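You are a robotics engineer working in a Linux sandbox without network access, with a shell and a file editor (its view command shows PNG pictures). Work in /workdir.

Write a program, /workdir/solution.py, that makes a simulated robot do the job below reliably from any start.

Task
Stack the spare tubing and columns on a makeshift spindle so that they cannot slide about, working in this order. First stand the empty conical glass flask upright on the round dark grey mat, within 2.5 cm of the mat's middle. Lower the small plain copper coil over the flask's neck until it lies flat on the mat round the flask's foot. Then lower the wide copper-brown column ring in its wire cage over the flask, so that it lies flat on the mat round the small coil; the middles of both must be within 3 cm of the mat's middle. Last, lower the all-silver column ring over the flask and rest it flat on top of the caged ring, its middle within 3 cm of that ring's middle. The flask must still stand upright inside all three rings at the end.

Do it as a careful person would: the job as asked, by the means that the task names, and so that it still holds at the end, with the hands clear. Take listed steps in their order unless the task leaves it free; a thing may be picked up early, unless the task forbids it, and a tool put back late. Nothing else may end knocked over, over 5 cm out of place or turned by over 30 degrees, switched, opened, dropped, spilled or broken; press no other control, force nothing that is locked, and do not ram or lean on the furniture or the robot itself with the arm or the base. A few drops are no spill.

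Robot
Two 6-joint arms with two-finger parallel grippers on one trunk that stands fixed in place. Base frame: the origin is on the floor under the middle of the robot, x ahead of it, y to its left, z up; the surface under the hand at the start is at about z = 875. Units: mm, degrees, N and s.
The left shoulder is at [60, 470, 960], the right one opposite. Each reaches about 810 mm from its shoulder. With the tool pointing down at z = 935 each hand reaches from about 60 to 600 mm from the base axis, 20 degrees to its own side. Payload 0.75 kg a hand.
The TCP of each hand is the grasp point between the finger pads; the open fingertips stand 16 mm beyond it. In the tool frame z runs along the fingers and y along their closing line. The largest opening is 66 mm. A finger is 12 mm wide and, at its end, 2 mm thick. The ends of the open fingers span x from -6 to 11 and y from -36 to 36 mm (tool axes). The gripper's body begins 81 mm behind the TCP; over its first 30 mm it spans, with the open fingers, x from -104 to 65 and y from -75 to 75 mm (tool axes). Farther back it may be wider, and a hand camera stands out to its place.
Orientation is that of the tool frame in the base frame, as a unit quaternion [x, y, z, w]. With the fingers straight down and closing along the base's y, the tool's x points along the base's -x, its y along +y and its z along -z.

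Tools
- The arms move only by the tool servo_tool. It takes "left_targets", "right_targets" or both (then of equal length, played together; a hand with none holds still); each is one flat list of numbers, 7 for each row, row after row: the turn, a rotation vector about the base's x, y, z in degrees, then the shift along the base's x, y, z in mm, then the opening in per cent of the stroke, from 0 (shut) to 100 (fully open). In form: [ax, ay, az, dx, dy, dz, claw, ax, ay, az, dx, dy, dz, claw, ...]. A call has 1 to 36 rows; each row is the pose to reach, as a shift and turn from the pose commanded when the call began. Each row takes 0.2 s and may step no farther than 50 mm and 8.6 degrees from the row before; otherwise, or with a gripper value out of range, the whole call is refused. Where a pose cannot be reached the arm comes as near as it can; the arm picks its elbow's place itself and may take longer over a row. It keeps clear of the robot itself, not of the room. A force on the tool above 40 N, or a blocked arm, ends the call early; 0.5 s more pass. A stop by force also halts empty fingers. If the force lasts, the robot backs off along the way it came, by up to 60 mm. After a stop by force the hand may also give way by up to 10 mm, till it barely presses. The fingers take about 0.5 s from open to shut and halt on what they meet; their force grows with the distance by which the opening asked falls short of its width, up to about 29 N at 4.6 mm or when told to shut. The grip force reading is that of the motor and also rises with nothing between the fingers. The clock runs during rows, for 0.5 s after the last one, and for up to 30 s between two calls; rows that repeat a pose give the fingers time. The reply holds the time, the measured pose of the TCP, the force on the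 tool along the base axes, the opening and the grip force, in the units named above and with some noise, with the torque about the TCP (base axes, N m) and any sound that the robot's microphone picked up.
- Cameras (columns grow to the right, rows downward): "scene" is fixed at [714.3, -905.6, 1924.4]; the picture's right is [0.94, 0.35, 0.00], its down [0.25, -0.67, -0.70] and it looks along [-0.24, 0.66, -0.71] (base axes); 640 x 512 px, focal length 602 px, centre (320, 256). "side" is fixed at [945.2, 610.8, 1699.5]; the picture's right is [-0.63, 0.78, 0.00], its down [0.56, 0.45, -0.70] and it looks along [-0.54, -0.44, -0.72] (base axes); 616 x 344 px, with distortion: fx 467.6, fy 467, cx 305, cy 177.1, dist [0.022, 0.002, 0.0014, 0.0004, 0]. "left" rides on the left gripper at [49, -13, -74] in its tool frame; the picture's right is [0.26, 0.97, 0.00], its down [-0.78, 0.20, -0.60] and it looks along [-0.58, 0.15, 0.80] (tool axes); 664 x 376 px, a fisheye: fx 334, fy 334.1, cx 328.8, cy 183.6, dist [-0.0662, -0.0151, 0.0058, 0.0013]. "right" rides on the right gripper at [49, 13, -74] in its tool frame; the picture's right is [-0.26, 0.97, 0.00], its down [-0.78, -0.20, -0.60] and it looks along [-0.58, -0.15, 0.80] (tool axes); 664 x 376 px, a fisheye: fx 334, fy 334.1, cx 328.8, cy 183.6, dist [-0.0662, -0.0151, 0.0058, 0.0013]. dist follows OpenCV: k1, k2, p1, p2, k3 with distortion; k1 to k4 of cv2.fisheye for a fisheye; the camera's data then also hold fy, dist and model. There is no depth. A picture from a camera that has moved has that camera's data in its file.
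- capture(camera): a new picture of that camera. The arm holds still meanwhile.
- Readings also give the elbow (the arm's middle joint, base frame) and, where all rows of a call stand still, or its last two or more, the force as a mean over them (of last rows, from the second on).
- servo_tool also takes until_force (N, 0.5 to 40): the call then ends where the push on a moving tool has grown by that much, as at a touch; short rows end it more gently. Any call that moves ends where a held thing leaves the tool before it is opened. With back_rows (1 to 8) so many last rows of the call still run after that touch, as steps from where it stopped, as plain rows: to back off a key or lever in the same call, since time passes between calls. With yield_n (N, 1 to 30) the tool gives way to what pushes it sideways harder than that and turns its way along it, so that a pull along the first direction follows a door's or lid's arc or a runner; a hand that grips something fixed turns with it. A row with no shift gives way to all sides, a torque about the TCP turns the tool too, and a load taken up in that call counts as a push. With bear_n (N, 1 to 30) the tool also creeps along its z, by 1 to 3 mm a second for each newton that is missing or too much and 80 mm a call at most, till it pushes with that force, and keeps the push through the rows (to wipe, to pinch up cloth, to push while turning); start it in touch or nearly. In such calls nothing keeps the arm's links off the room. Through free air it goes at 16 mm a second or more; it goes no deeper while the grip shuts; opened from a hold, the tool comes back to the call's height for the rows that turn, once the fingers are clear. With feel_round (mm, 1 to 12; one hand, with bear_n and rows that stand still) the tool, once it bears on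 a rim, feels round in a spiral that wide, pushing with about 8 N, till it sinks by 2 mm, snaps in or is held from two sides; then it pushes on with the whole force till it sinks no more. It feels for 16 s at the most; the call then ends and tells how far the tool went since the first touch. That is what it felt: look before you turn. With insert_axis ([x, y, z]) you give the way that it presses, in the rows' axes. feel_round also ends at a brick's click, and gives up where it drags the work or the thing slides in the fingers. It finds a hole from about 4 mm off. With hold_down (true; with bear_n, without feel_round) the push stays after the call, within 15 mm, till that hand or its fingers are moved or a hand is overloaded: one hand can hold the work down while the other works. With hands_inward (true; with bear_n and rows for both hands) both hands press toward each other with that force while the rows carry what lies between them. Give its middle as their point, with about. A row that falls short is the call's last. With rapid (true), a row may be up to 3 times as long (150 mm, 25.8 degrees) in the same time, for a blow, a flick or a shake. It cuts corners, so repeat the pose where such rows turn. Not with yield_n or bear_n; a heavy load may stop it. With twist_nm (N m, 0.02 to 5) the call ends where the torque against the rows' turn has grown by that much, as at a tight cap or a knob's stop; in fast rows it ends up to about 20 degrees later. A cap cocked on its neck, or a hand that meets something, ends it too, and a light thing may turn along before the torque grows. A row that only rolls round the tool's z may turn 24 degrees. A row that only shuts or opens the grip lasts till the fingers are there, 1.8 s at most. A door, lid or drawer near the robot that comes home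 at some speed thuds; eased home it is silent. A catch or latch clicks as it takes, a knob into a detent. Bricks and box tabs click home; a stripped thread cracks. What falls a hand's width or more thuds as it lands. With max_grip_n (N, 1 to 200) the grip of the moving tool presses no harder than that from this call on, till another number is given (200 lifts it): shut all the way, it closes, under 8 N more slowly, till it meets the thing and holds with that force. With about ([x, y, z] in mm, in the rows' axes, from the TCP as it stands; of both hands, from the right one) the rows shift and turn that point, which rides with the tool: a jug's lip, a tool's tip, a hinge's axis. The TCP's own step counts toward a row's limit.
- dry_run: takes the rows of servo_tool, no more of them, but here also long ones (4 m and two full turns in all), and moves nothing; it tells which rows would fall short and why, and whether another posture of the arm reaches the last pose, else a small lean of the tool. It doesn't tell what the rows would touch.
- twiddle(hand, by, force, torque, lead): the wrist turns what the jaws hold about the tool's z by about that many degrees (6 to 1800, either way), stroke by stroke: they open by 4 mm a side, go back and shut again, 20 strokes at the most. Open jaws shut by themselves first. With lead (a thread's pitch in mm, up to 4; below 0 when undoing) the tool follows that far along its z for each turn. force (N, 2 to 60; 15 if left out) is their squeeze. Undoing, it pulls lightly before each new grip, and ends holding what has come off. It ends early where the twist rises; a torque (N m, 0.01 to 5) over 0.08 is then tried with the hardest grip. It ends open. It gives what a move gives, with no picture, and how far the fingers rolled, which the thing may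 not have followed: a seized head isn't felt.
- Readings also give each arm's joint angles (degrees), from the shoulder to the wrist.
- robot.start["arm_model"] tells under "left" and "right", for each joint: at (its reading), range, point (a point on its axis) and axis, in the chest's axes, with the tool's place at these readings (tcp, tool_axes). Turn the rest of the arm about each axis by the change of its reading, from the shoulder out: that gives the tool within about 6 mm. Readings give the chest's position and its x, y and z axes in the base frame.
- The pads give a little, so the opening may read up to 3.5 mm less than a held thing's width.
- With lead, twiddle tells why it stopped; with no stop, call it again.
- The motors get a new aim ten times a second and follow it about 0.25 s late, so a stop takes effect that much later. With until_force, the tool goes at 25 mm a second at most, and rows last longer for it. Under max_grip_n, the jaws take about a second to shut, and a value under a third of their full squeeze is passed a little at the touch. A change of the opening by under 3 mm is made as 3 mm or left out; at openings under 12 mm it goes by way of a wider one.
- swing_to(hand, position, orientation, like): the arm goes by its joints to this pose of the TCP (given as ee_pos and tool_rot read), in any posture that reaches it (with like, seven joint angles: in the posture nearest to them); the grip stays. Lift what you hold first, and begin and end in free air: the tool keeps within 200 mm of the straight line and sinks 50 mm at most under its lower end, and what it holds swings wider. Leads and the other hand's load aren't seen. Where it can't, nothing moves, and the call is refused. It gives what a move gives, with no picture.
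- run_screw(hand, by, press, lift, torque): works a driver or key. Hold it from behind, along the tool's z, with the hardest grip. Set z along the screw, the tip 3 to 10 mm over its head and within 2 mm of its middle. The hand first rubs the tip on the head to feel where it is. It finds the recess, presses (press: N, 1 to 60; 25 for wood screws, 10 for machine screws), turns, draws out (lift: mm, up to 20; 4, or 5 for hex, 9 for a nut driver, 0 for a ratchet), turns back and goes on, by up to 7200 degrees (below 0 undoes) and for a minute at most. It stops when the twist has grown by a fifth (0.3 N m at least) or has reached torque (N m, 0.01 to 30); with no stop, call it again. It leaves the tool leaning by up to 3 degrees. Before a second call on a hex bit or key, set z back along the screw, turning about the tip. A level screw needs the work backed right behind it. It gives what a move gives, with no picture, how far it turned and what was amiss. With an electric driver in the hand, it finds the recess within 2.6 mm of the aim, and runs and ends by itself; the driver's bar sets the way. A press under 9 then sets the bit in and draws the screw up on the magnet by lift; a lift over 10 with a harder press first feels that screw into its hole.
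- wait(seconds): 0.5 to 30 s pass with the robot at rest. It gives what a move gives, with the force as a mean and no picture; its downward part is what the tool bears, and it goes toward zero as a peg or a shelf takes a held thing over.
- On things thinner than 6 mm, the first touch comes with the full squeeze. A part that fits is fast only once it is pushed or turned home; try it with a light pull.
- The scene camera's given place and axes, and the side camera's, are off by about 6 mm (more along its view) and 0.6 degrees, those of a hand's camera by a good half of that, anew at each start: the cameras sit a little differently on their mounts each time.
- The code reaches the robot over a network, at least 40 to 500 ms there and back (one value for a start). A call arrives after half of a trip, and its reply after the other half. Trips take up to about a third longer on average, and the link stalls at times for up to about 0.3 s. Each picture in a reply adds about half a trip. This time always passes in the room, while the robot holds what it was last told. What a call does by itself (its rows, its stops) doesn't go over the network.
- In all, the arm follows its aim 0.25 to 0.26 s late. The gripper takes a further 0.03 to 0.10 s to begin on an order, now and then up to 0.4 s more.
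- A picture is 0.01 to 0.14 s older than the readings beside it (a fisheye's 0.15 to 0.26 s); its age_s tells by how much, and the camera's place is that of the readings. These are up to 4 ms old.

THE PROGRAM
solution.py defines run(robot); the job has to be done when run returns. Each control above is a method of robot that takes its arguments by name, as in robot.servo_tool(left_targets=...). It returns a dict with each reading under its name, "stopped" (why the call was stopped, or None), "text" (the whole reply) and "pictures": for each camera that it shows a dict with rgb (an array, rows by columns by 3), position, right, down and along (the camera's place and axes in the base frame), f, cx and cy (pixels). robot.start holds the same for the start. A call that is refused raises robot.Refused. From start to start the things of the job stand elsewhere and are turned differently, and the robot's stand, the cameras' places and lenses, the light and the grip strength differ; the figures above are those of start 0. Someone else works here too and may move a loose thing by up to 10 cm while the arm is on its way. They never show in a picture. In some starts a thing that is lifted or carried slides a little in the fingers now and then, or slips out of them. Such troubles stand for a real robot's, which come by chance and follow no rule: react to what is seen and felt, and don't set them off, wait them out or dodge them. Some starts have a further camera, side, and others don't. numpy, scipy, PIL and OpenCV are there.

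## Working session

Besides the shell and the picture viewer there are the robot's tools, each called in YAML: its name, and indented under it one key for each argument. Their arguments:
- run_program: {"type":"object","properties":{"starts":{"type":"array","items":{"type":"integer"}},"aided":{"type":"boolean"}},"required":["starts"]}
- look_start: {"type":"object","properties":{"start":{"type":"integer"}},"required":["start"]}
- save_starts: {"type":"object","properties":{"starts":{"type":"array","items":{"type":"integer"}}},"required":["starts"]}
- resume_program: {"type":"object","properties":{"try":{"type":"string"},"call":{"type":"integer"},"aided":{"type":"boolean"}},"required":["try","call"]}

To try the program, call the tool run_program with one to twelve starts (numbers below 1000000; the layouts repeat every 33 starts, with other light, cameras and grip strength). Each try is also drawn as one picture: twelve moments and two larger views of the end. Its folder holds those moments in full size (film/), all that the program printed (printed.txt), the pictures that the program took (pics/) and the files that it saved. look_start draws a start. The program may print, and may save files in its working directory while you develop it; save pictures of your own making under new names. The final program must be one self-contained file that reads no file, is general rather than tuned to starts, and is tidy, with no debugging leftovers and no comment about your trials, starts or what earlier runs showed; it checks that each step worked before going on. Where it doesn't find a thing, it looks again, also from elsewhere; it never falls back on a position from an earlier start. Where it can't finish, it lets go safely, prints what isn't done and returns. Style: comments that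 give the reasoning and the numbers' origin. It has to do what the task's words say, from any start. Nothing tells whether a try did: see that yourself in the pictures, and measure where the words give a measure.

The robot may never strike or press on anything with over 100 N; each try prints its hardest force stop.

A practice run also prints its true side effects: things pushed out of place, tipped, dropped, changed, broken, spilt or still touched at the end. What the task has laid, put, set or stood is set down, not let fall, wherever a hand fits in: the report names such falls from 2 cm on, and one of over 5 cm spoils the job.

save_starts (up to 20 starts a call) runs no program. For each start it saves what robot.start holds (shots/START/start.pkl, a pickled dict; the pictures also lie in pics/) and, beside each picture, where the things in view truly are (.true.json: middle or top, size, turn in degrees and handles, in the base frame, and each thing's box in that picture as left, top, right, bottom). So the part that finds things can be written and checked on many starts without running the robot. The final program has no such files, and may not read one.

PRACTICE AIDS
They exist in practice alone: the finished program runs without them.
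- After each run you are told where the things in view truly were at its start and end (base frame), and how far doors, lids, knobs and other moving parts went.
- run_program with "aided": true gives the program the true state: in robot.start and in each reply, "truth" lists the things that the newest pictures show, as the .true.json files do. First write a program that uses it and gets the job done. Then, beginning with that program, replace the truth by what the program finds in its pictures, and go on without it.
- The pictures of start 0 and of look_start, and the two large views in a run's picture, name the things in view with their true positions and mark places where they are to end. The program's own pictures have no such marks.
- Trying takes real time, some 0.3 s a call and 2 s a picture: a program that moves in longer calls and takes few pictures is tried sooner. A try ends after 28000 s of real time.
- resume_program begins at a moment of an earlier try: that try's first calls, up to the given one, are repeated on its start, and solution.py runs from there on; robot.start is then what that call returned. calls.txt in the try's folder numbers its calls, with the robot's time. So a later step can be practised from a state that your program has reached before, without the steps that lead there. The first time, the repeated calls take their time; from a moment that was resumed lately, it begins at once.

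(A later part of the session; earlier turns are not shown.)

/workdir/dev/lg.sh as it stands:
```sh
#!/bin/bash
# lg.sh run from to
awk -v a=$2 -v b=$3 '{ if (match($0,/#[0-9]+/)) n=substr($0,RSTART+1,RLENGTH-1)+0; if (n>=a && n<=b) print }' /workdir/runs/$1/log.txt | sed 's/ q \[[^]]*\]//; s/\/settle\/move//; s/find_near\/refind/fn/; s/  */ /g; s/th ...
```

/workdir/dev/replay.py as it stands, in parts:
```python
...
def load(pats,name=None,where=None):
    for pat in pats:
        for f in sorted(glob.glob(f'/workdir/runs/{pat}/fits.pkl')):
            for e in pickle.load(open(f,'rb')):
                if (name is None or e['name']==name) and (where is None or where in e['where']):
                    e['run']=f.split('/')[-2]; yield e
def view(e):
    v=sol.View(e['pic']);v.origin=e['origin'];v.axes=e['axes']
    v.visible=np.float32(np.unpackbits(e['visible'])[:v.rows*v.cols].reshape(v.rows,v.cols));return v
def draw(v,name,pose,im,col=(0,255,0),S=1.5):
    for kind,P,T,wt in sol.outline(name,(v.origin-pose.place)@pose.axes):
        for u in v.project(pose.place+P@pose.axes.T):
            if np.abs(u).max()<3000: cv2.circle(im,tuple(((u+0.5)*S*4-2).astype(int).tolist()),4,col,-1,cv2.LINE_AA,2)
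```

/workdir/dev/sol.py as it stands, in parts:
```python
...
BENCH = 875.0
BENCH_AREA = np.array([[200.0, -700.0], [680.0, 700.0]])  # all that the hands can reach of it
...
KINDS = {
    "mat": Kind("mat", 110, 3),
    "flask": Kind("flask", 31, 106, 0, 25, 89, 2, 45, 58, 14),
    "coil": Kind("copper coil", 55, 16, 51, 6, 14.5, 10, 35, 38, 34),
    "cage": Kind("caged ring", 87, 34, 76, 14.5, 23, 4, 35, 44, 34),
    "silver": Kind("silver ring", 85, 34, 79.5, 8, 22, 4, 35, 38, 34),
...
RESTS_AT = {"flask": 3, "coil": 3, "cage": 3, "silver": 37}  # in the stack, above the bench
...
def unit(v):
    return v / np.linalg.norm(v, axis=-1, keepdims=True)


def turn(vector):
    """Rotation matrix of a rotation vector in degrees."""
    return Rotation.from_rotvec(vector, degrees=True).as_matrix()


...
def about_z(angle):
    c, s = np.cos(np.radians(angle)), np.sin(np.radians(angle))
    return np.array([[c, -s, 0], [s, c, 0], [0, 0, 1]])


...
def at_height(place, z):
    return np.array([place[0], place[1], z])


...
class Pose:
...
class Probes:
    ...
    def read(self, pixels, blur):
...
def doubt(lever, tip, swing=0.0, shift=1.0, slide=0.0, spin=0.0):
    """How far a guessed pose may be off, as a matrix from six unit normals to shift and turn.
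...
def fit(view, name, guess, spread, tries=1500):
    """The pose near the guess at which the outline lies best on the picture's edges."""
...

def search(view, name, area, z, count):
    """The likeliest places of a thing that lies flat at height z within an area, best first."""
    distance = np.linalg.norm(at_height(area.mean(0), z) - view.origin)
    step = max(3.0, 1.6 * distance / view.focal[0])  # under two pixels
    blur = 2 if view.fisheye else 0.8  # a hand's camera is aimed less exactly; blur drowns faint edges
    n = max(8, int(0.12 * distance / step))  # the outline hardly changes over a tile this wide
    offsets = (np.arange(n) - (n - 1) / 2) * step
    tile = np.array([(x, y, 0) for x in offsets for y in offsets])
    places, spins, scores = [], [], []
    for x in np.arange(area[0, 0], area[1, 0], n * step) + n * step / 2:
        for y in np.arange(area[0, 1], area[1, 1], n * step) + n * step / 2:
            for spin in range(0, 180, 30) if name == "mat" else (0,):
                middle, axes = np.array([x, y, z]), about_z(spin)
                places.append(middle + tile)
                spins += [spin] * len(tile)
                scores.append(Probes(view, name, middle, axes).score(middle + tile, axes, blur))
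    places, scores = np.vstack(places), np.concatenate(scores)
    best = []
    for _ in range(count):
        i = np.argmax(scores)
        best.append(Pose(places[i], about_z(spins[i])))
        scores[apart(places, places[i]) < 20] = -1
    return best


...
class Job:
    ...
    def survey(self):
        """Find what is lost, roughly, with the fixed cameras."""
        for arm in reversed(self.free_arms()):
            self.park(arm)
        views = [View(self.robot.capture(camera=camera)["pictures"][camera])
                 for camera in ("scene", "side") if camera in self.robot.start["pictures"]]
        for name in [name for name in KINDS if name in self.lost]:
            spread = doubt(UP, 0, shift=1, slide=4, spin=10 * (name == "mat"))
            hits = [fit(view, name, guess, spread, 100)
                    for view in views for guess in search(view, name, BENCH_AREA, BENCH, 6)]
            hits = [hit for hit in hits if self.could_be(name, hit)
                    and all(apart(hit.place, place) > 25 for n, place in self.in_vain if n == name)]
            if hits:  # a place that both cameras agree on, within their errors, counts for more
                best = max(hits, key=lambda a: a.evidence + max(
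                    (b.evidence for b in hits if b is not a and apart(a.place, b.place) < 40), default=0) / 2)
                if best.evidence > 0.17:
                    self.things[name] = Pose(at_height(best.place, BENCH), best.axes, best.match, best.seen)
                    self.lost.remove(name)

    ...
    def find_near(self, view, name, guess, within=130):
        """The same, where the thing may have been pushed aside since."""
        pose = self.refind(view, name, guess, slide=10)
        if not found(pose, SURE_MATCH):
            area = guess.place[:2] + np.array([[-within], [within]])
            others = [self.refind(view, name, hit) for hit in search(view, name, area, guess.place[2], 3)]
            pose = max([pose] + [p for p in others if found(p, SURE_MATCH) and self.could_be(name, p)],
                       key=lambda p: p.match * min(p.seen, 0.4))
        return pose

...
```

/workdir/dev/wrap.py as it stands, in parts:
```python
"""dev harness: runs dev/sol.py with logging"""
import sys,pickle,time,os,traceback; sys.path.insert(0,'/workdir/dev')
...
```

```bash
cd /workdir; dev/lg.sh 019_start50 175 206 190 | cut -c1-190; ls runs/019_start50/ov | tr '\n' ' '
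```

```text
#175 292s stack/travel r n26 [ 333. -206. 1042.2] F [-1.6 -3. 1.1] w 0.0 22.1 injected drop flask:423,-74,878,t0 silver:364,-163,865,t17 
!! stack/travel the right arm was stopped: injected drop
#176 293s take_stock r n0 [ 333. -205.9 1042.1] F [-2.4 -3.7 1.2] w 0.0 21.6 flask:423,-74,878,t0 silver:364,-163,865,t17 
#177 296s inspect/look_down/move r n8 [ 419.3 -71.5 1069.5] F [ -9.4 -13.1 -4.5] w 65.8 0.0 flask:423,-74,878,t0 silver:364,-163,865,t17 
 fit#178 inspect/first_fault/fn flask [425. -71.2 878.7] d[ 3.5 1.7 -1.4] tilt [ 0.4 -1.2] m 0.38 s 1.00 true-off [2. 2.8 0.7] t0
 fit#178 inspect/first_fault/refind coil [417.6 -74.5 879.7] d[-3.3 -1.9 1.1] tilt [-0.1 2.5] m 0.35 s 1.00 true-off [-2.4 0.5 1.7] t180
 fit#178 inspect/first_fault/refind cage [416.3 -76.2 879.2] d[-4.6 -3.6 0.6] tilt [ 0.2 -0.4] m 0.47 s 0.81 true-off [-1.7 0.8 1.2] t0
 fit#178 inspect/first_fault/refind mat [405.7 -66.2 877.1] d[-15.2 6.4 1.5] tilt [10.7 5.2] m 0.42 s 0.58 true-off [ 1.7 -5.2 2.6] t0
#179 298s fetch/pick/move r n6 [ 333.4 -207.4 1039.5] F [ 8.2 12.3 0.9] w 37.8 0.1 flask:423,-74,878,t0 silver:364,-163,865,t17 
 fit#180 fetch/pick/sight/fn silver [ 368.6 -157.7 889.6] d[ 11. -24.2 14.6] tilt [ 0.6 -5.2] m 0.15 s 0.70 true-off [ 4.6 5.3 -9.4] t17
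 fit#180 fetch/pick/sight/fn silver [ 368.6 -157.7 889.7] d[-1.5 2.2 14.7] tilt [ 0.7 -4.2] m 0.15 s 0.69 true-off [ 4.6 5.3 -9.3] t17
 fit#180 fetch/pick/sight/fn silver [424.3 -57. 872.5] d[ 0.2 0.9 -2.5] tilt [-1.1 -3.3] m 0.17 s 0.56 true-off [ 60.3 106. -26.5] t17
 fit#180 fetch/pick/sight/fn silver [ 368.6 -157.7 889.5] d[16.5 -6.7 14.5] tilt [ 0.5 -5. ] m 0.15 s 0.69 true-off [ 4.6 5.3 -9.5] t17
 fit#180 fetch/pick/sight silver [ 360. -158.2 907.1] d[-8.6 -0.5 17.5] tilt [ 11.5 -20.3] m 0.23 s 0.68 true-off [-4. 4.8 8.1] t17
#181 301s fetch/pick r n5 [ 329.6 -239. 953.6] F [-0.9 0.8 6.3] w 37.8 0.0 flask:423,-74,878,t0 silver:364,-163,865,t17 
 fit#182 fetch/pick/sight/fn silver [ 360.9 -158.9 902.7] d[ 0.9 -0.7 -4.4] tilt [ 10.7 -11.1] m 0.21 s 0.61 true-off [-3.1 4.1 3.7] t17
 fit#182 fetch/pick/sight/fn silver [ 358.8 -161.3 901.8] d[ 1.3 -0.6 -5.2] tilt [ 0.2 -2.9] m 0.18 s 0.61 true-off [-5.2 1.7 2.8] t17
 fit#182 fetch/pick/sight/fn silver [ 358.6 -160.8 904.5] d[-13.8 -18.1 -2.5] tilt [ 1.5 -4.9] m 0.17 s 0.61 true-off [-5.4 2.2 5.5] t17
 fit#182 fetch/pick/sight/fn silver [ 374.1 -123.8 915.4] d[-16.3 -2.1 8.3] tilt [-1.3 0.9] m 0.16 s 0.54 true-off [10.1 39.2 16.4] t17
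 fit#182 fetch/pick/sight silver [ 356.9 -159.5 909.9] d[-3.9 -0.6 7.2] tilt [11.8 -7.5] m 0.23 s 0.61 true-off [-7.1 3.5 10.9] t17
!! fetch/pick/sight/miss the silver ring is not under the hand
#183 305s take_stock r n0 [ 329.4 -239.4 952.4] F [-1.1 -1.4 5.2] w 37.8 0.1 flask:423,-74,878,t0 silver:364,-163,865,t17 
#184 307s take_stock/grip r n3 [ 329.4 -239.4 952.3] F [ 0. -0.3 0.7] w 47.9 0.1 flask:423,-74,878,t0 silver:364,-163,865,t17 
#185 309s take_stock/rise/move r n7 [ 331. -237.8 1034.5] F [ 1.5 1.2 -8.1] w 47.9 0.1 flask:423,-74,878,t0 silver:364,-163,865,t17 
#186 314s survey/park/move r n20 [ 321.6 -469.6 1102.8] F [ 2.6 0.9 -7.9] w 47.9 0.1 flask:423,-74,878,t0 silver:364,-163,865,t17 
survey {'mat': ([406.0, -66.0], 0.24), 'flask': ([421.0, -73.0], 0.38), 'coil': ([418.0, -74.0], 0.35), 'cage': ([416.0, -76.0], 0.38), 'silver': ([417.0, -106.0], 0.18)}
#189 322s fetch/pick/move r n24 [ 424.6 -186.1 1029.2] F [-1.9 -0.8 4.5] w 25.9 0.1 flask:423,-74,878,t0 silver:364,-163,865,t17 
 fit#190 fetch/pick/sight/fn silver [414.2 -74.5 873.2] d[-3.2 31.9 -1.8] tilt [ 7.7 -4.9] m 0.23 s 0.59 true-off [ 50.2 88.5 -25.8] t17
 fit#190 fetch/pick/sight/fn silver [ 364.7 -158.8 874.7] d[ 0.9 1.1 -0.3] tilt [-0.1 1.7] m 0.30 s 0.30 true-off [ 0.7 4.2 -24.3] t17
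 fit#190 fetch/pick/sight/fn silver [415.5 -61.8 863.9] d[ 3.6 5.1 -11.1] tilt [ 2.1 -3.1] m 0.32 s 0.46 true-off [ 51.5 101.2 -35.1] t17
 fit#190 fetch/pick/sight/fn silver [415.9 -61.5 862.7] d[ 25. 20.5 -12.3] tilt [ 2.6 -3.9] m 0.32 s 0.46 true-off [ 51.9 101.5 -36.3] t17
 fit#190 fetch/pick/sight silver [418.2 -80.2 899.5] d[ 4. -5.7 26.4] tilt [3.7 3.8] m 0.19 s 0.61 true-off [54.2 82.8 0.5] t17
** moved flask [423.0, -74.0, 931.0] -> [425.0, -67.0, 931.0] tilt 0 at call 191
** moved silver [364.0, -163.0, 916.0] -> [370.0, -159.0, 924.0] tilt 7 at call 191
#191 325s fetch/pick r n6 [ 429.9 -158.2 957.8] F [-3. -6.8 24.1] w 25.9 0.1 flask:425,-67,878,t0 silver:370,-159,892,t7 
!! fetch/pick/settle the right hand stays 27 mm short of its aim
#192 326s take_stock r n0 [ 430.4 -157.2 957.8] F [-0.3 -4. 23.3] w 25.9 0.0 flask:425,-66,878,t0 silver:370,-158,891,t8 
** moved silver [370.0, -158.0, 923.0] -> [384.0, -158.0, 917.0] tilt 18 at call 193
#193 328s take_stock/grip r n3 [ 423.5 -157.4 933.4] F [1.2 0. 5.1] w 36.0 0.1 flask:426,-63,878,t0 silver:384,-158,864,t18 
#194 330s take_stock/rise/move r n8 [ 423.7 -155.3 1030. ] F [ 1.9 1.8 -8.3] w 36.0 0.1 flask:426,-63,878,t0 silver:384,-158,864,t18 
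#195 331s fetch/pick/move r n2 [ 429.7 -154.2 1035.2] F [ 2.7 4. -5.6] w 25.9 0.1 flask:426,-63,878,t0 silver:384,-158,864,t18 
 fit#196 fetch/pick/sight/fn silver [417.1 -60.4 877.6] d[ 2.9 14.1 4.4] tilt [ 5.5 -2.3] m 0.22 s 0.63 true-off [ 33.1 97.6 -22.4] t18
 fit#196 fetch/pick/sight/fn silver [416.2 -61.3 865.2] d[ 1.5 0.7 -8. ] tilt [ 1.5 -0.6] m 0.30 s 0.62 true-off [ 32.2 96.7 -34.8] t18
 fit#196 fetch/pick/sight/fn silver [416.8 -61.3 863.9] d[26.1 15.7 -9.3] tilt [ 1.7 -2.6] m 0.31 s 0.62 true-off [ 32.8 96.7 -36.1] t18
 fit#196 fetch/pick/sight/fn silver [414.9 -63.2 859.5] d[-20.8 -13.2 -13.7] tilt [-3.2 2.6] m 0.31 s 0.60 true-off [ 30.9 94.8 -40.5] t18
 fit#196 fetch/pick/sight silver [418.4 -78.4 903.6] d[ 1.3 -18. 26. ] tilt [1.2 0.6] m 0.31 s 0.62 true-off [34.4 79.6 3.6] t18
#197 334s fetch/pick r n4 [ 433.3 -158.3 974. ] F [-0.3 1.7 7.1] w 25.9 0.1 flask:426,-63,878,t0 silver:384,-158,864,t18 
 fit#198 fetch/pick/sight/fn silver [418.9 -81.1 897.9] d[ 0.4 -2.6 -5.6] tilt [ 1.1 -0.3] m 0.27 s 0.60 true-off [34.9 76.9 -2.1] t18
 fit#198 fetch/pick/sight/fn silver [418.9 -81.1 897.9] d[-0. -0.1 -5.7] tilt [ 1.1 -0.3] m 0.27 s 0.60 true-off [34.9 76.9 -2.1] t18
 fit#198 fetch/pick/sight/fn silver [418.9 -81. 897.7] d[33. -0.1 -5.9] tilt [ 1.2 -0.6] m 0.27 s 0.60 true-off [34.9 77. -2.3] t18
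 fit#198 fetch/pick/sight/fn silver [474.3 33.2 899.2] d[ -4.6 -11.9 -4.4] tilt [-1.8 -0.3] m 0.04 s 0.92 true-off [ 90.3 191.2 -0.8] t18
 fit#198 fetch/pick/sight silver [418.9 -81. 897.8] d[ 0. 0. -0.1] tilt [ 1.2 -0.4] m 0.27 s 0.60 true-off [34.9 77. -2.2] t18
#199 338s fetch/pick r n6 [ 436.3 -159.6 926.7] F [-1. 1.4 10.6] w 25.9 0.1 flask:426,-63,878,t0 silver:386,-160,865,t18 
 fit#200 fetch/pick/sight/fn silver [418.5 -81.6 894.2] d[-0.3 -0.5 -3.7] tilt [ 1. -1.4] m 0.23 s 0.59 true-off [32.5 78.4 -5.8] t18
 fit#200 fetch/pick/sight/fn silver [418.4 -81.6 894.3] d[ 2.1 2. -3.6] tilt [ 0.9 -1.3] m 0.23 s 0.60 true-off [32.4 78.4 -5.7] t18
 fit#200 fetch/pick/sight/fn silver [412. -67.3 881.1] d[-10.3 -16.7 -16.8] tilt [-1.5 -1.2] m 0.29 s 0.50 true-off [ 26. 92.7 -18.9] t18
 fit#200 fetch/pick/sight/fn silver [455.6 16.9 899.7] d[ 0.2 -1.5 1.8] tilt [-0.9 -1.7] m 0.05 s 0.69 true-off [ 69.6 176.9 -0.3] t18
 fit#200 fetch/pick/sight silver [418.5 -81.6 894.2] d[-0. 0. -0.] tilt [ 1. -1.4] m 0.23 s 0.59 true-off [32.5 78.4 -5.8] t18
#201 341s fetch/pick r n2 [ 436.8 -159.1 926.6] F [-3.5 -4.1 15.4] w 25.5 0.1 flask:426,-63,878,t0 silver:386,-160,865,t18 
** moved cage [419.0, -75.0, 895.0] -> [419.0, -77.0, 903.0] tilt 6 at call 202
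#202 342s fetch/pick/grip r n3 [ 434.7 -153.7 927.2] F [-2.2 1.9 14.8] w 0.0 23.5 flask:426,-63,878,t0 silver:387,-165,866,t20 
!! fetch/pick the fingers shut to 0 mm, which is not the silver ring
#203 344s take_stock r n0 [ 434.8 -153.6 927.2] F [-1.9 1.7 14.6] w 0.0 23.9 flask:426,-63,878,t0 silver:388,-165,866,t20 
** moved cage [419.0, -77.0, 903.0] -> [419.0, -75.0, 895.0] tilt 0 at call 204
#204 346s take_stock/grip r n3 [ 434.7 -153.4 927.6] F [0.7 2.3 1.7] w 10.1 0.1 flask:426,-63,878,t0 silver:385,-163,865,t18 ["right hand out of reach, approached as far as the arm can: row 
#205 348s take_stock/rise/move r n9 [ 434.2 -158.5 1015.6] F [ 1.2 2.2 -9.4] w 10.1 0.1 flask:426,-63,878,t0 silver:385,-163,865,t18 
#206 349s fetch/pick/rise/move r n2 [ 434.5 -158.3 1035.3] F [ 1.1 1.1 -9.3] w 10.1 0.0 flask:426,-63,878,t0 silver:385,-163,865,t18 
006.jpg 009.jpg 011.jpg 013.jpg 016.jpg 018.jpg 020.jpg 030.jpg 032.jpg 034.jpg 036.jpg 043.jpg 045.jpg 052.jpg 054.jpg 056.jpg 062.jpg 064.jpg 066.jpg 073.jpg 075.jpg 087.jpg 089.jpg 091.jpg 093.jpg 100.jpg 102.jpg 105.jpg 116.jpg 119.jpg 121.jpg 123.jpg 126.jpg 129.jpg 138.jpg 140.jpg 143.jpg 145.jpg 148.jpg 150.jpg 153.jpg 164.jpg 166.jpg 168.jpg 170.jpg 173.jpg 178.jpg 180.jpg 182.jpg 190.jpg 196.jpg 198.jpg 200.jpg 208.jpg 210.jpg 212.jpg 221.jpg 223.jpg 225.jpg 228.jpg 230.jpg 232.jpg 234.jpg 240.jpg 242.jpg 244.jpg 247.jpg 249.jpg 251.jpg 253.jpg 259.jpg 261.jpg 263.jpg 266.jpg 268.jpg 270.jpg 272.jpg 278.jpg 280.jpg 282.jpg 285.jpg 287.jpg 289.jpg 291.jpg 
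```

```bash
cd /workdir; cat dev/replay.py | head -40; python - <<'E'
import pickle,cv2,numpy as np
F=pickle.load(open('runs/019_start50/fits.pkl','rb'))
P={f['id']:f for f in F}
ims=[P[i]['pic']['rgb'][:,:,::-1] for i in (178,180,182,190)]
cv2.imwrite('/tmp/a.png',np.vstack([np.hstack(ims[:2]),np.hstack(ims[2:])]))
print(P[180]['truth']['silver'])
E
```

```text
"""offline replay of logged hand fits"""
import sys,pickle,glob; sys.path.insert(0,'/workdir/dev')
import numpy as np, cv2, sol
np.set_printoptions(suppress=True,linewidth=220,precision=1)
def load(pats,name=None,where=None):
    for pat in pats:
        for f in sorted(glob.glob(f'/workdir/runs/{pat}/fits.pkl')):
            for e in pickle.load(open(f,'rb')):
                if (name is None or e['name']==name) and (where is None or where in e['where']):
                    e['run']=f.split('/')[-2]; yield e
def view(e):
    v=sol.View(e['pic']);v.origin=e['origin'];v.axes=e['axes']
    v.visible=np.float32(np.unpackbits(e['visible'])[:v.rows*v.cols].reshape(v.rows,v.cols));return v
def draw(v,name,pose,im,col=(0,255,0),S=1.5):
    for kind,P,T,wt in sol.outline(name,(v.origin-pose.place)@pose.axes):
        for u in v.project(pose.place+P@pose.axes.T):
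            if np.abs(u).max()<3000: cv2.circle(im,tuple(((u+0.5)*S*4-2).astype(int).tolist()),4,col,-1,cv2.LINE_AA,2)
{'name': 'packed column', 'centre': [364.0, -163.0, 916.0], 'size': [169.0, 165.0, 34.0], 'yaw': -72.0, 'tilt': 17, 'foot_top_z': [865.0, 967.0]}
```

View /tmp/a.png

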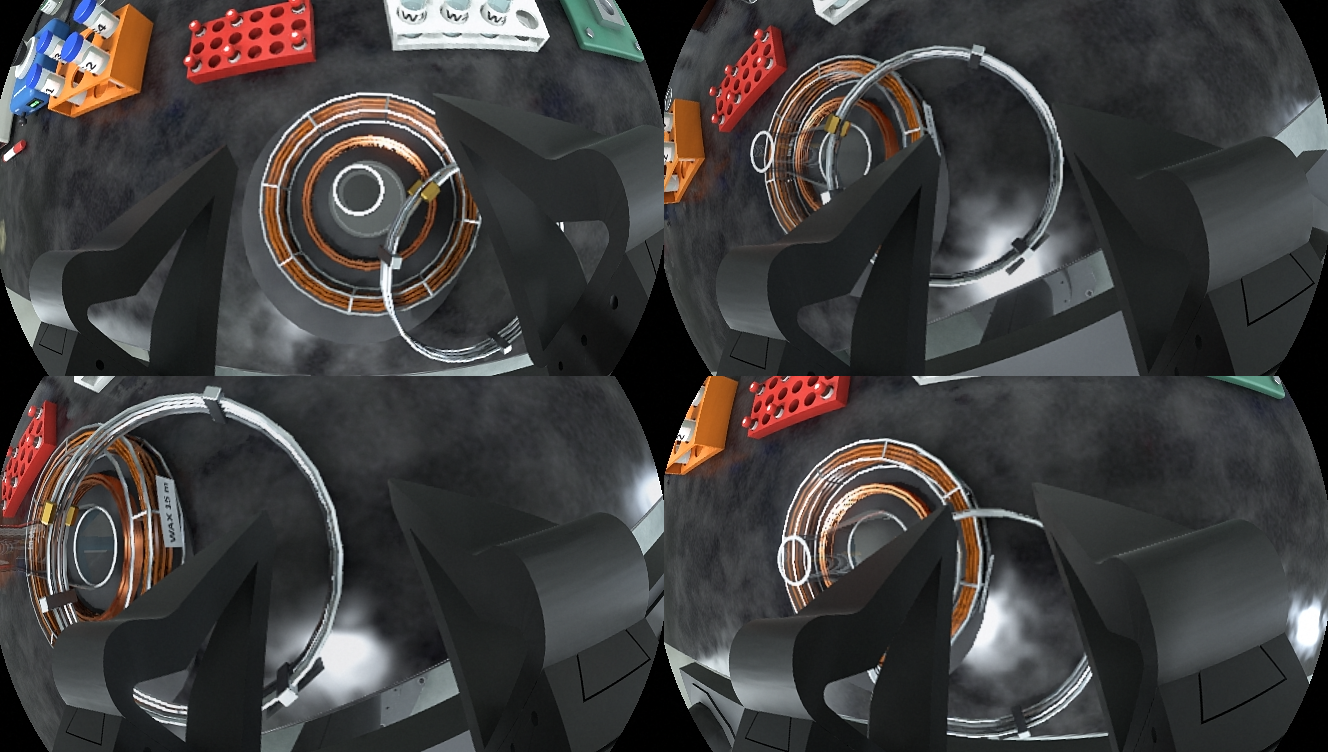

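```bash
cd /workdir; python - <<'E'
s=open('dev/sol.py').read()
def rep(a,b):
    global s
    assert s.count(a)==1,(a,s.count(a))
    s=s.replace(a,b)
rep('''def search(view, name, area, z, count):
    """The likeliest places of a thing that lies flat at height z within an area, best first."""
    distance = np.linalg.norm(at_height(area.mean(0), z) - view.origin)
''','''def ways_to_lie(name, z, fallen=False):
    """(height, axes) in which a thing may lie on a surface at height z."""
    if name == "mat":
        return [(z, about_z(spin)) for spin in range(0, 180, 30)]
    ways = [(z, np.eye(3))]
    if fallen and name != "flask":  # a ring may also lie on a big ring, or lean on something
        ways += [(z + RESTS_AT["silver"], np.eye(3))] + [
            (z + KINDS[name].radius * np.sin(np.radians(tilt)), turn(tilt * about_z(side)[:, 0]))
            for tilt, step in ((13, 45), (26, 30)) for side in range(0, 360, step)]
    return ways


def search(view, name, area, ways, count):
    """The likeliest poses of a thing that lies in one of these ways within an area, best first."""
    distance = np.linalg.norm(at_height(area.mean(0), BENCH) - view.origin)
''')
rep('''    places, spins, scores = [], [], []
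''','''    places, turns, scores = [], [], []
''')
rep('''            for spin in range(0, 180, 30) if name == "mat" else (0,):
                middle, axes = np.array([x, y, z]), about_z(spin)
                places.append(middle + tile)
                spins += [spin] * len(tile)
''','''            for z, axes in ways:
                middle = np.array([x, y, z])
                places.append(middle + tile)
                turns += [axes] * len(tile)
''')
rep('''Pose(places[i], about_z(spins[i]))''','''Pose(places[i], turns[i])''')
rep('''search(view, name, BENCH_AREA, BENCH, 6)]''','''search(view, name, BENCH_AREA, ways_to_lie(name, BENCH), 6)]''')
rep('''search(view, name, area, guess.place[2], 3)]''','''search(view, name, area, ways_to_lie(name, guess.place[2]), 3)]''')
open('dev/sol.py','w').write(s)
E
cat > dev/t20.py <<'E'
from replay import *
import time
seen=set()
for e in load(sys.argv[1:],None,'sight'):
    n=e['name'];t=e['truth'].get(n)
    if n in('flask','mat') or (e['run'],e['id']) in seen: continue
    seen.add((e['run'],e['id']))
    c=np.array(t['centre']);mat=np.array(e['truth']['mat']['centre'])
    if not(5<t['tilt']<170 or (n=='silver' and c[2]>920)) : continue
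    v=view(e);t0=time.time()
    area=e['guess'][0][:2]+np.array([[-130],[130]])
    hits=sol.search(v,n,area,sol.ways_to_lie(n,875,True),4);t1=time.time()
    print(e['run'],e['id'],n,'true',c,t['tilt'],'camz',round(v.origin[2]),'%.1fs'%(t1-t0))
    for h in hits:
        p=sol.fit(v,n,h,sol.doubt(sol.UP,6,shift=8,slide=3),3000)
        mid=p.place+p.axes[:,2]*sol.KINDS[n].height/2
        print('    hit tilt %2.0f'%h.tilt,'->',mid-c,'tilt %.0f m %.2f s %.2f'%(p.tilt,p.match,p.seen),'z %.0f'%p.place[2])
E
cd dev; timeout 550 python t20.py '019_start5[04]' | head -120
```

```text
019_start50 180 silver true [ 364. -163.  916.] 17 camz 1129 7.8s
    hit tilt 26 -> [-9.5  1.1  5.8] tilt 23 m 0.24 s 0.68 z 906
    hit tilt  0 -> [ 66.4  89.3 -23.5] tilt 12 m 0.25 s 0.59 z 876
    hit tilt 13 -> [-9.9  0.9  5.9] tilt 24 m 0.22 s 0.69 z 906
    hit tilt 13 -> [ 66.8  89.3 -23.8] tilt 13 m 0.24 s 0.58 z 876
019_start50 182 silver true [ 364. -163.  916.] 17 camz 1043 10.8s
    hit tilt 13 -> [-9.5  1.   8.6] tilt 12 m 0.20 s 0.61 z 908
    hit tilt  0 -> [ 65.4 116.7 -26.7] tilt 5 m 0.15 s 0.68 z 872
    hit tilt 26 -> [-6.3  1.1  1.5] tilt 17 m 0.21 s 0.58 z 901
    hit tilt 26 -> [113.5 121.6   2.5] tilt 27 m 0.09 s 0.91 z 903
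019_start50 190 silver true [ 364. -163.  916.] 17 camz 1118 6.8s
    hit tilt 13 -> [55.4 81.8  0.7] tilt 5 m 0.20 s 0.61 z 900
    hit tilt 13 -> [-1.4  0.3  2.9] tilt 17 m 0.36 s 0.36 z 903
    hit tilt  0 -> [ 50.9 101.1 -37.5] tilt 5 m 0.32 s 0.47 z 862
    hit tilt  0 -> [54.6 80.8  2.3] tilt 5 m 0.20 s 0.60 z 901
019_start50 196 silver true [ 384. -158.  917.] 18 camz 1125 4.6s
    hit tilt 13 -> [34.7 79.2  3.6] tilt 2 m 0.31 s 0.62 z 904
    hit tilt 13 -> [34.6 79.2  3.6] tilt 1 m 0.31 s 0.62 z 904
    hit tilt  0 -> [ 32.1  96.3 -35.5] tilt 2 m 0.30 s 0.63 z 864
    hit tilt 13 -> [23.9 88.  -1.2] tilt 9 m 0.19 s 0.53 z 899
019_start50 198 silver true [ 384. -158.  917.] 18 camz 1063 6.9s
    hit tilt 13 -> [34.9 76.6 -2.4] tilt 1 m 0.27 s 0.60 z 898
    hit tilt 13 -> [ 31.3  94.3 -29.3] tilt 2 m 0.28 s 0.57 z 871
    hit tilt  0 -> [  2.7   3.8 -11.8] tilt 17 m 0.18 s 0.28 z 889
    hit tilt 13 -> [ 31.3  94.3 -29.2] tilt 2 m 0.28 s 0.57 z 871
019_start50 200 silver true [ 386. -160.  917.] 18 camz 1016 10.5s
    hit tilt  0 -> [32.1 78.2 -5.9] tilt 2 m 0.23 s 0.59 z 894
    hit tilt 13 -> [ 63.3 133.6 -32.4] tilt 14 m 0.20 s 0.67 z 868
    hit tilt 13 -> [32.1 78.2 -5.9] tilt 2 m 0.23 s 0.60 z 894
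    hit tilt 13 -> [ 55.5 157.5 -36.6] tilt 14 m 0.20 s 0.68 z 864
019_start50 208 silver true [ 385. -163.  917.] 18 camz 1127 6.0s
    hit tilt 13 -> [34.  82.2  3. ] tilt 1 m 0.31 s 0.59 z 903
    hit tilt 13 -> [-1.2 -0.3  4. ] tilt 18 m 0.37 s 0.35 z 905
    hit tilt  0 -> [34.1 82.2  3. ] tilt 1 m 0.31 s 0.59 z 903
    hit tilt 13 -> [120.8 103.9  -3.1] tilt 11 m 0.08 s 0.60 z 897
019_start50 210 silver true [ 385. -163.  917.] 18 camz 1058 9.4s
    hit tilt 13 -> [33.2 80.9 -4.5] tilt 1 m 0.28 s 0.59 z 896
    hit tilt 13 -> [ 42.7  91.8 -15.5] tilt 7 m 0.21 s 0.64 z 885
    hit tilt 26 -> [ 87.4 246.4  -4.1] tilt 28 m 0.08 s 1.00 z 898
    hit tilt 13 -> [114.  158.4  -7.3] tilt 12 m 0.08 s 0.69 z 893
019_start50 212 silver true [ 385. -163.  917.] 18 camz 1016 10.3s
    hit tilt 13 -> [33.3 81.1 -5.6] tilt 1 m 0.22 s 0.59 z 894
    hit tilt 13 -> [ 65.7 137.5 -32.9] tilt 14 m 0.18 s 0.69 z 868
    hit tilt  0 -> [ 27.7  83.5 -16. ] tilt 3 m 0.27 s 0.56 z 884
    hit tilt 13 -> [ 55.  152.6 -33.9] tilt 12 m 0.21 s 0.65 z 867
019_start54 157 silver true [397. -67. 929.] 0 camz 1120 7.8s
    hit tilt 26 -> [ 0.5 -8.9 -6.6] tilt 29 m 0.22 s 0.58 z 907
    hit tilt  0 -> [ -0.3   9.8 -53.2] tilt 4 m 0.35 s 0.59 z 859
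    hit tilt 26 -> [ 9.2  3.7 -5.4] tilt 6 m 0.21 s 0.62 z 907
    hit tilt 26 -> [11.5 19.7 -9. ] tilt 12 m 0.20 s 0.59 z 903
019_start54 164 silver true [399. -67. 929.] 0 camz 1125 8.1s
    hit tilt 13 -> [ -4.8 -12.3  -4.9] tilt 6 m 0.29 s 0.57 z 907
    hit tilt 26 -> [ -4.7 -12.1  -4.1] tilt 7 m 0.29 s 0.57 z 908
    hit tilt 26 -> [ -4.6 -12.1  -4.4] tilt 7 m 0.29 s 0.57 z 908
    hit tilt  0 -> [ -4.8 -12.2  -4.9] tilt 6 m 0.30 s 0.56 z 907
019_start54 170 silver true [399. -67. 929.] 0 camz 1111 6.3s
    hit tilt 13 -> [ 11.4 -15.6  -0.2] tilt 6 m 0.34 s 0.50 z 912
    hit tilt 26 -> [ 6.6 15.6 -0.5] tilt 33 m 0.13 s 0.71 z 914
    hit tilt 13 -> [  1.5 -10.4   8.6] tilt 3 m 0.42 s 0.47 z 921
    hit tilt 26 -> [ 35.5 -56.2  -9.4] tilt 18 m 0.24 s 0.52 z 903
019_start54 173 silver true [399. -67. 929.] 0 camz 1113 6.3s
    hit tilt  0 -> [-2.1 -6.6  7.3] tilt 1 m 0.32 s 0.58 z 919
    hit tilt 13 -> [ 12.4 -30.1 -17.7] tilt 11 m 0.22 s 0.66 z 895
    hit tilt 26 -> [ 11.1 -30.  -15.7] tilt 10 m 0.23 s 0.64 z 897
    hit tilt 26 -> [  4.9 -10.9  -2.1] tilt 6 m 0.22 s 0.63 z 910
019_start54 175 silver true [399. -67. 929.] 0 camz 1076 9.7s
    hit tilt  0 -> [-3.2 -7.   6.2] tilt 1 m 0.36 s 0.58 z 918
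    hit tilt 13 -> [-3.1 -7.1  6.1] tilt 1 m 0.36 s 0.58 z 918
    hit tilt 26 -> [  1.3 -11.5  -0.8] tilt 3 m 0.31 s 0.60 z 911
    hit tilt 26 -> [  8.9 -34.   -7.2] tilt 10 m 0.27 s 0.57 z 905
019_start54 178 silver true [399. -67. 929.] 0 camz 1026 10.1s
    hit tilt  0 -> [-5.4 -6.3  6.5] tilt 1 m 0.37 s 0.56 z 918
    hit tilt 13 -> [ 34.5 -92.  -29.8] tilt 15 m 0.19 s 0.81 z 883
    hit tilt 13 -> [-5.3 -6.4  6.4] tilt 1 m 0.37 s 0.56 z 918
    hit tilt 26 -> [ 62.5 -20.6  -5.2] tilt 26 m 0.19 s 0.57 z 909
```

```bash
cd /workdir/dev; cat > t21.py <<'E'
from replay import *
ims=[]
for run,i in (('019_start50',180),('019_start50',182),('019_start51',None),('019_start53',None)):
    E=[e for e in load([run],'silver','sight') if (e['id']==i if i else 5<e['truth']['silver']['tilt']<170)]
    e=E[0];v=view(e);t=e['truth']['silver'];c=np.array(t['centre']);k=np.array(e['truth']['cage']['centre'])
    d=sol.unit(sol.at_height(c-k,0));ax=sol.turn(t['tilt']*np.cross(sol.UP,d))
    g=sol.Pose(c-17*ax[:,2],ax)
    p=sol.fit(v,'silver',g,sol.doubt(g.place-v.origin,2,shift=3,slide=2),6000)
    print(run,e['id'],p.place-g.place,p.tilt,t['tilt'],p.match,p.seen)
    im=cv2.resize(e['pic']['rgb'][:,:,::-1],None,fx=2,fy=2,interpolation=cv2.INTER_CUBIC);draw(v,'silver',p,im,S=2)
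    ims.append(im[:,100:1000])
cv2.imwrite('/tmp/a.png',np.vstack([np.hstack(ims[:2]),np.hstack(ims[2:])]))
E
python t21.py
```

```text
019_start50 180 [-4.7  0.6  3. ] 16.460968094127907 17 0.3031553919454226 0.698113203048706
019_start50 182 [-5.5 -0.1  3.1] 14.940373856873238 17 0.20715307639859318 0.6143791675567627
019_start51 178 [ 1.5 12.1  3.9] 26.737357415829486 23 0.2708685929568149 0.7142857313156128
019_start53 160 [-4.8  7.9  2.3] 19.2420342753519 18 0.30578861156475107 0.7264150977134705
```

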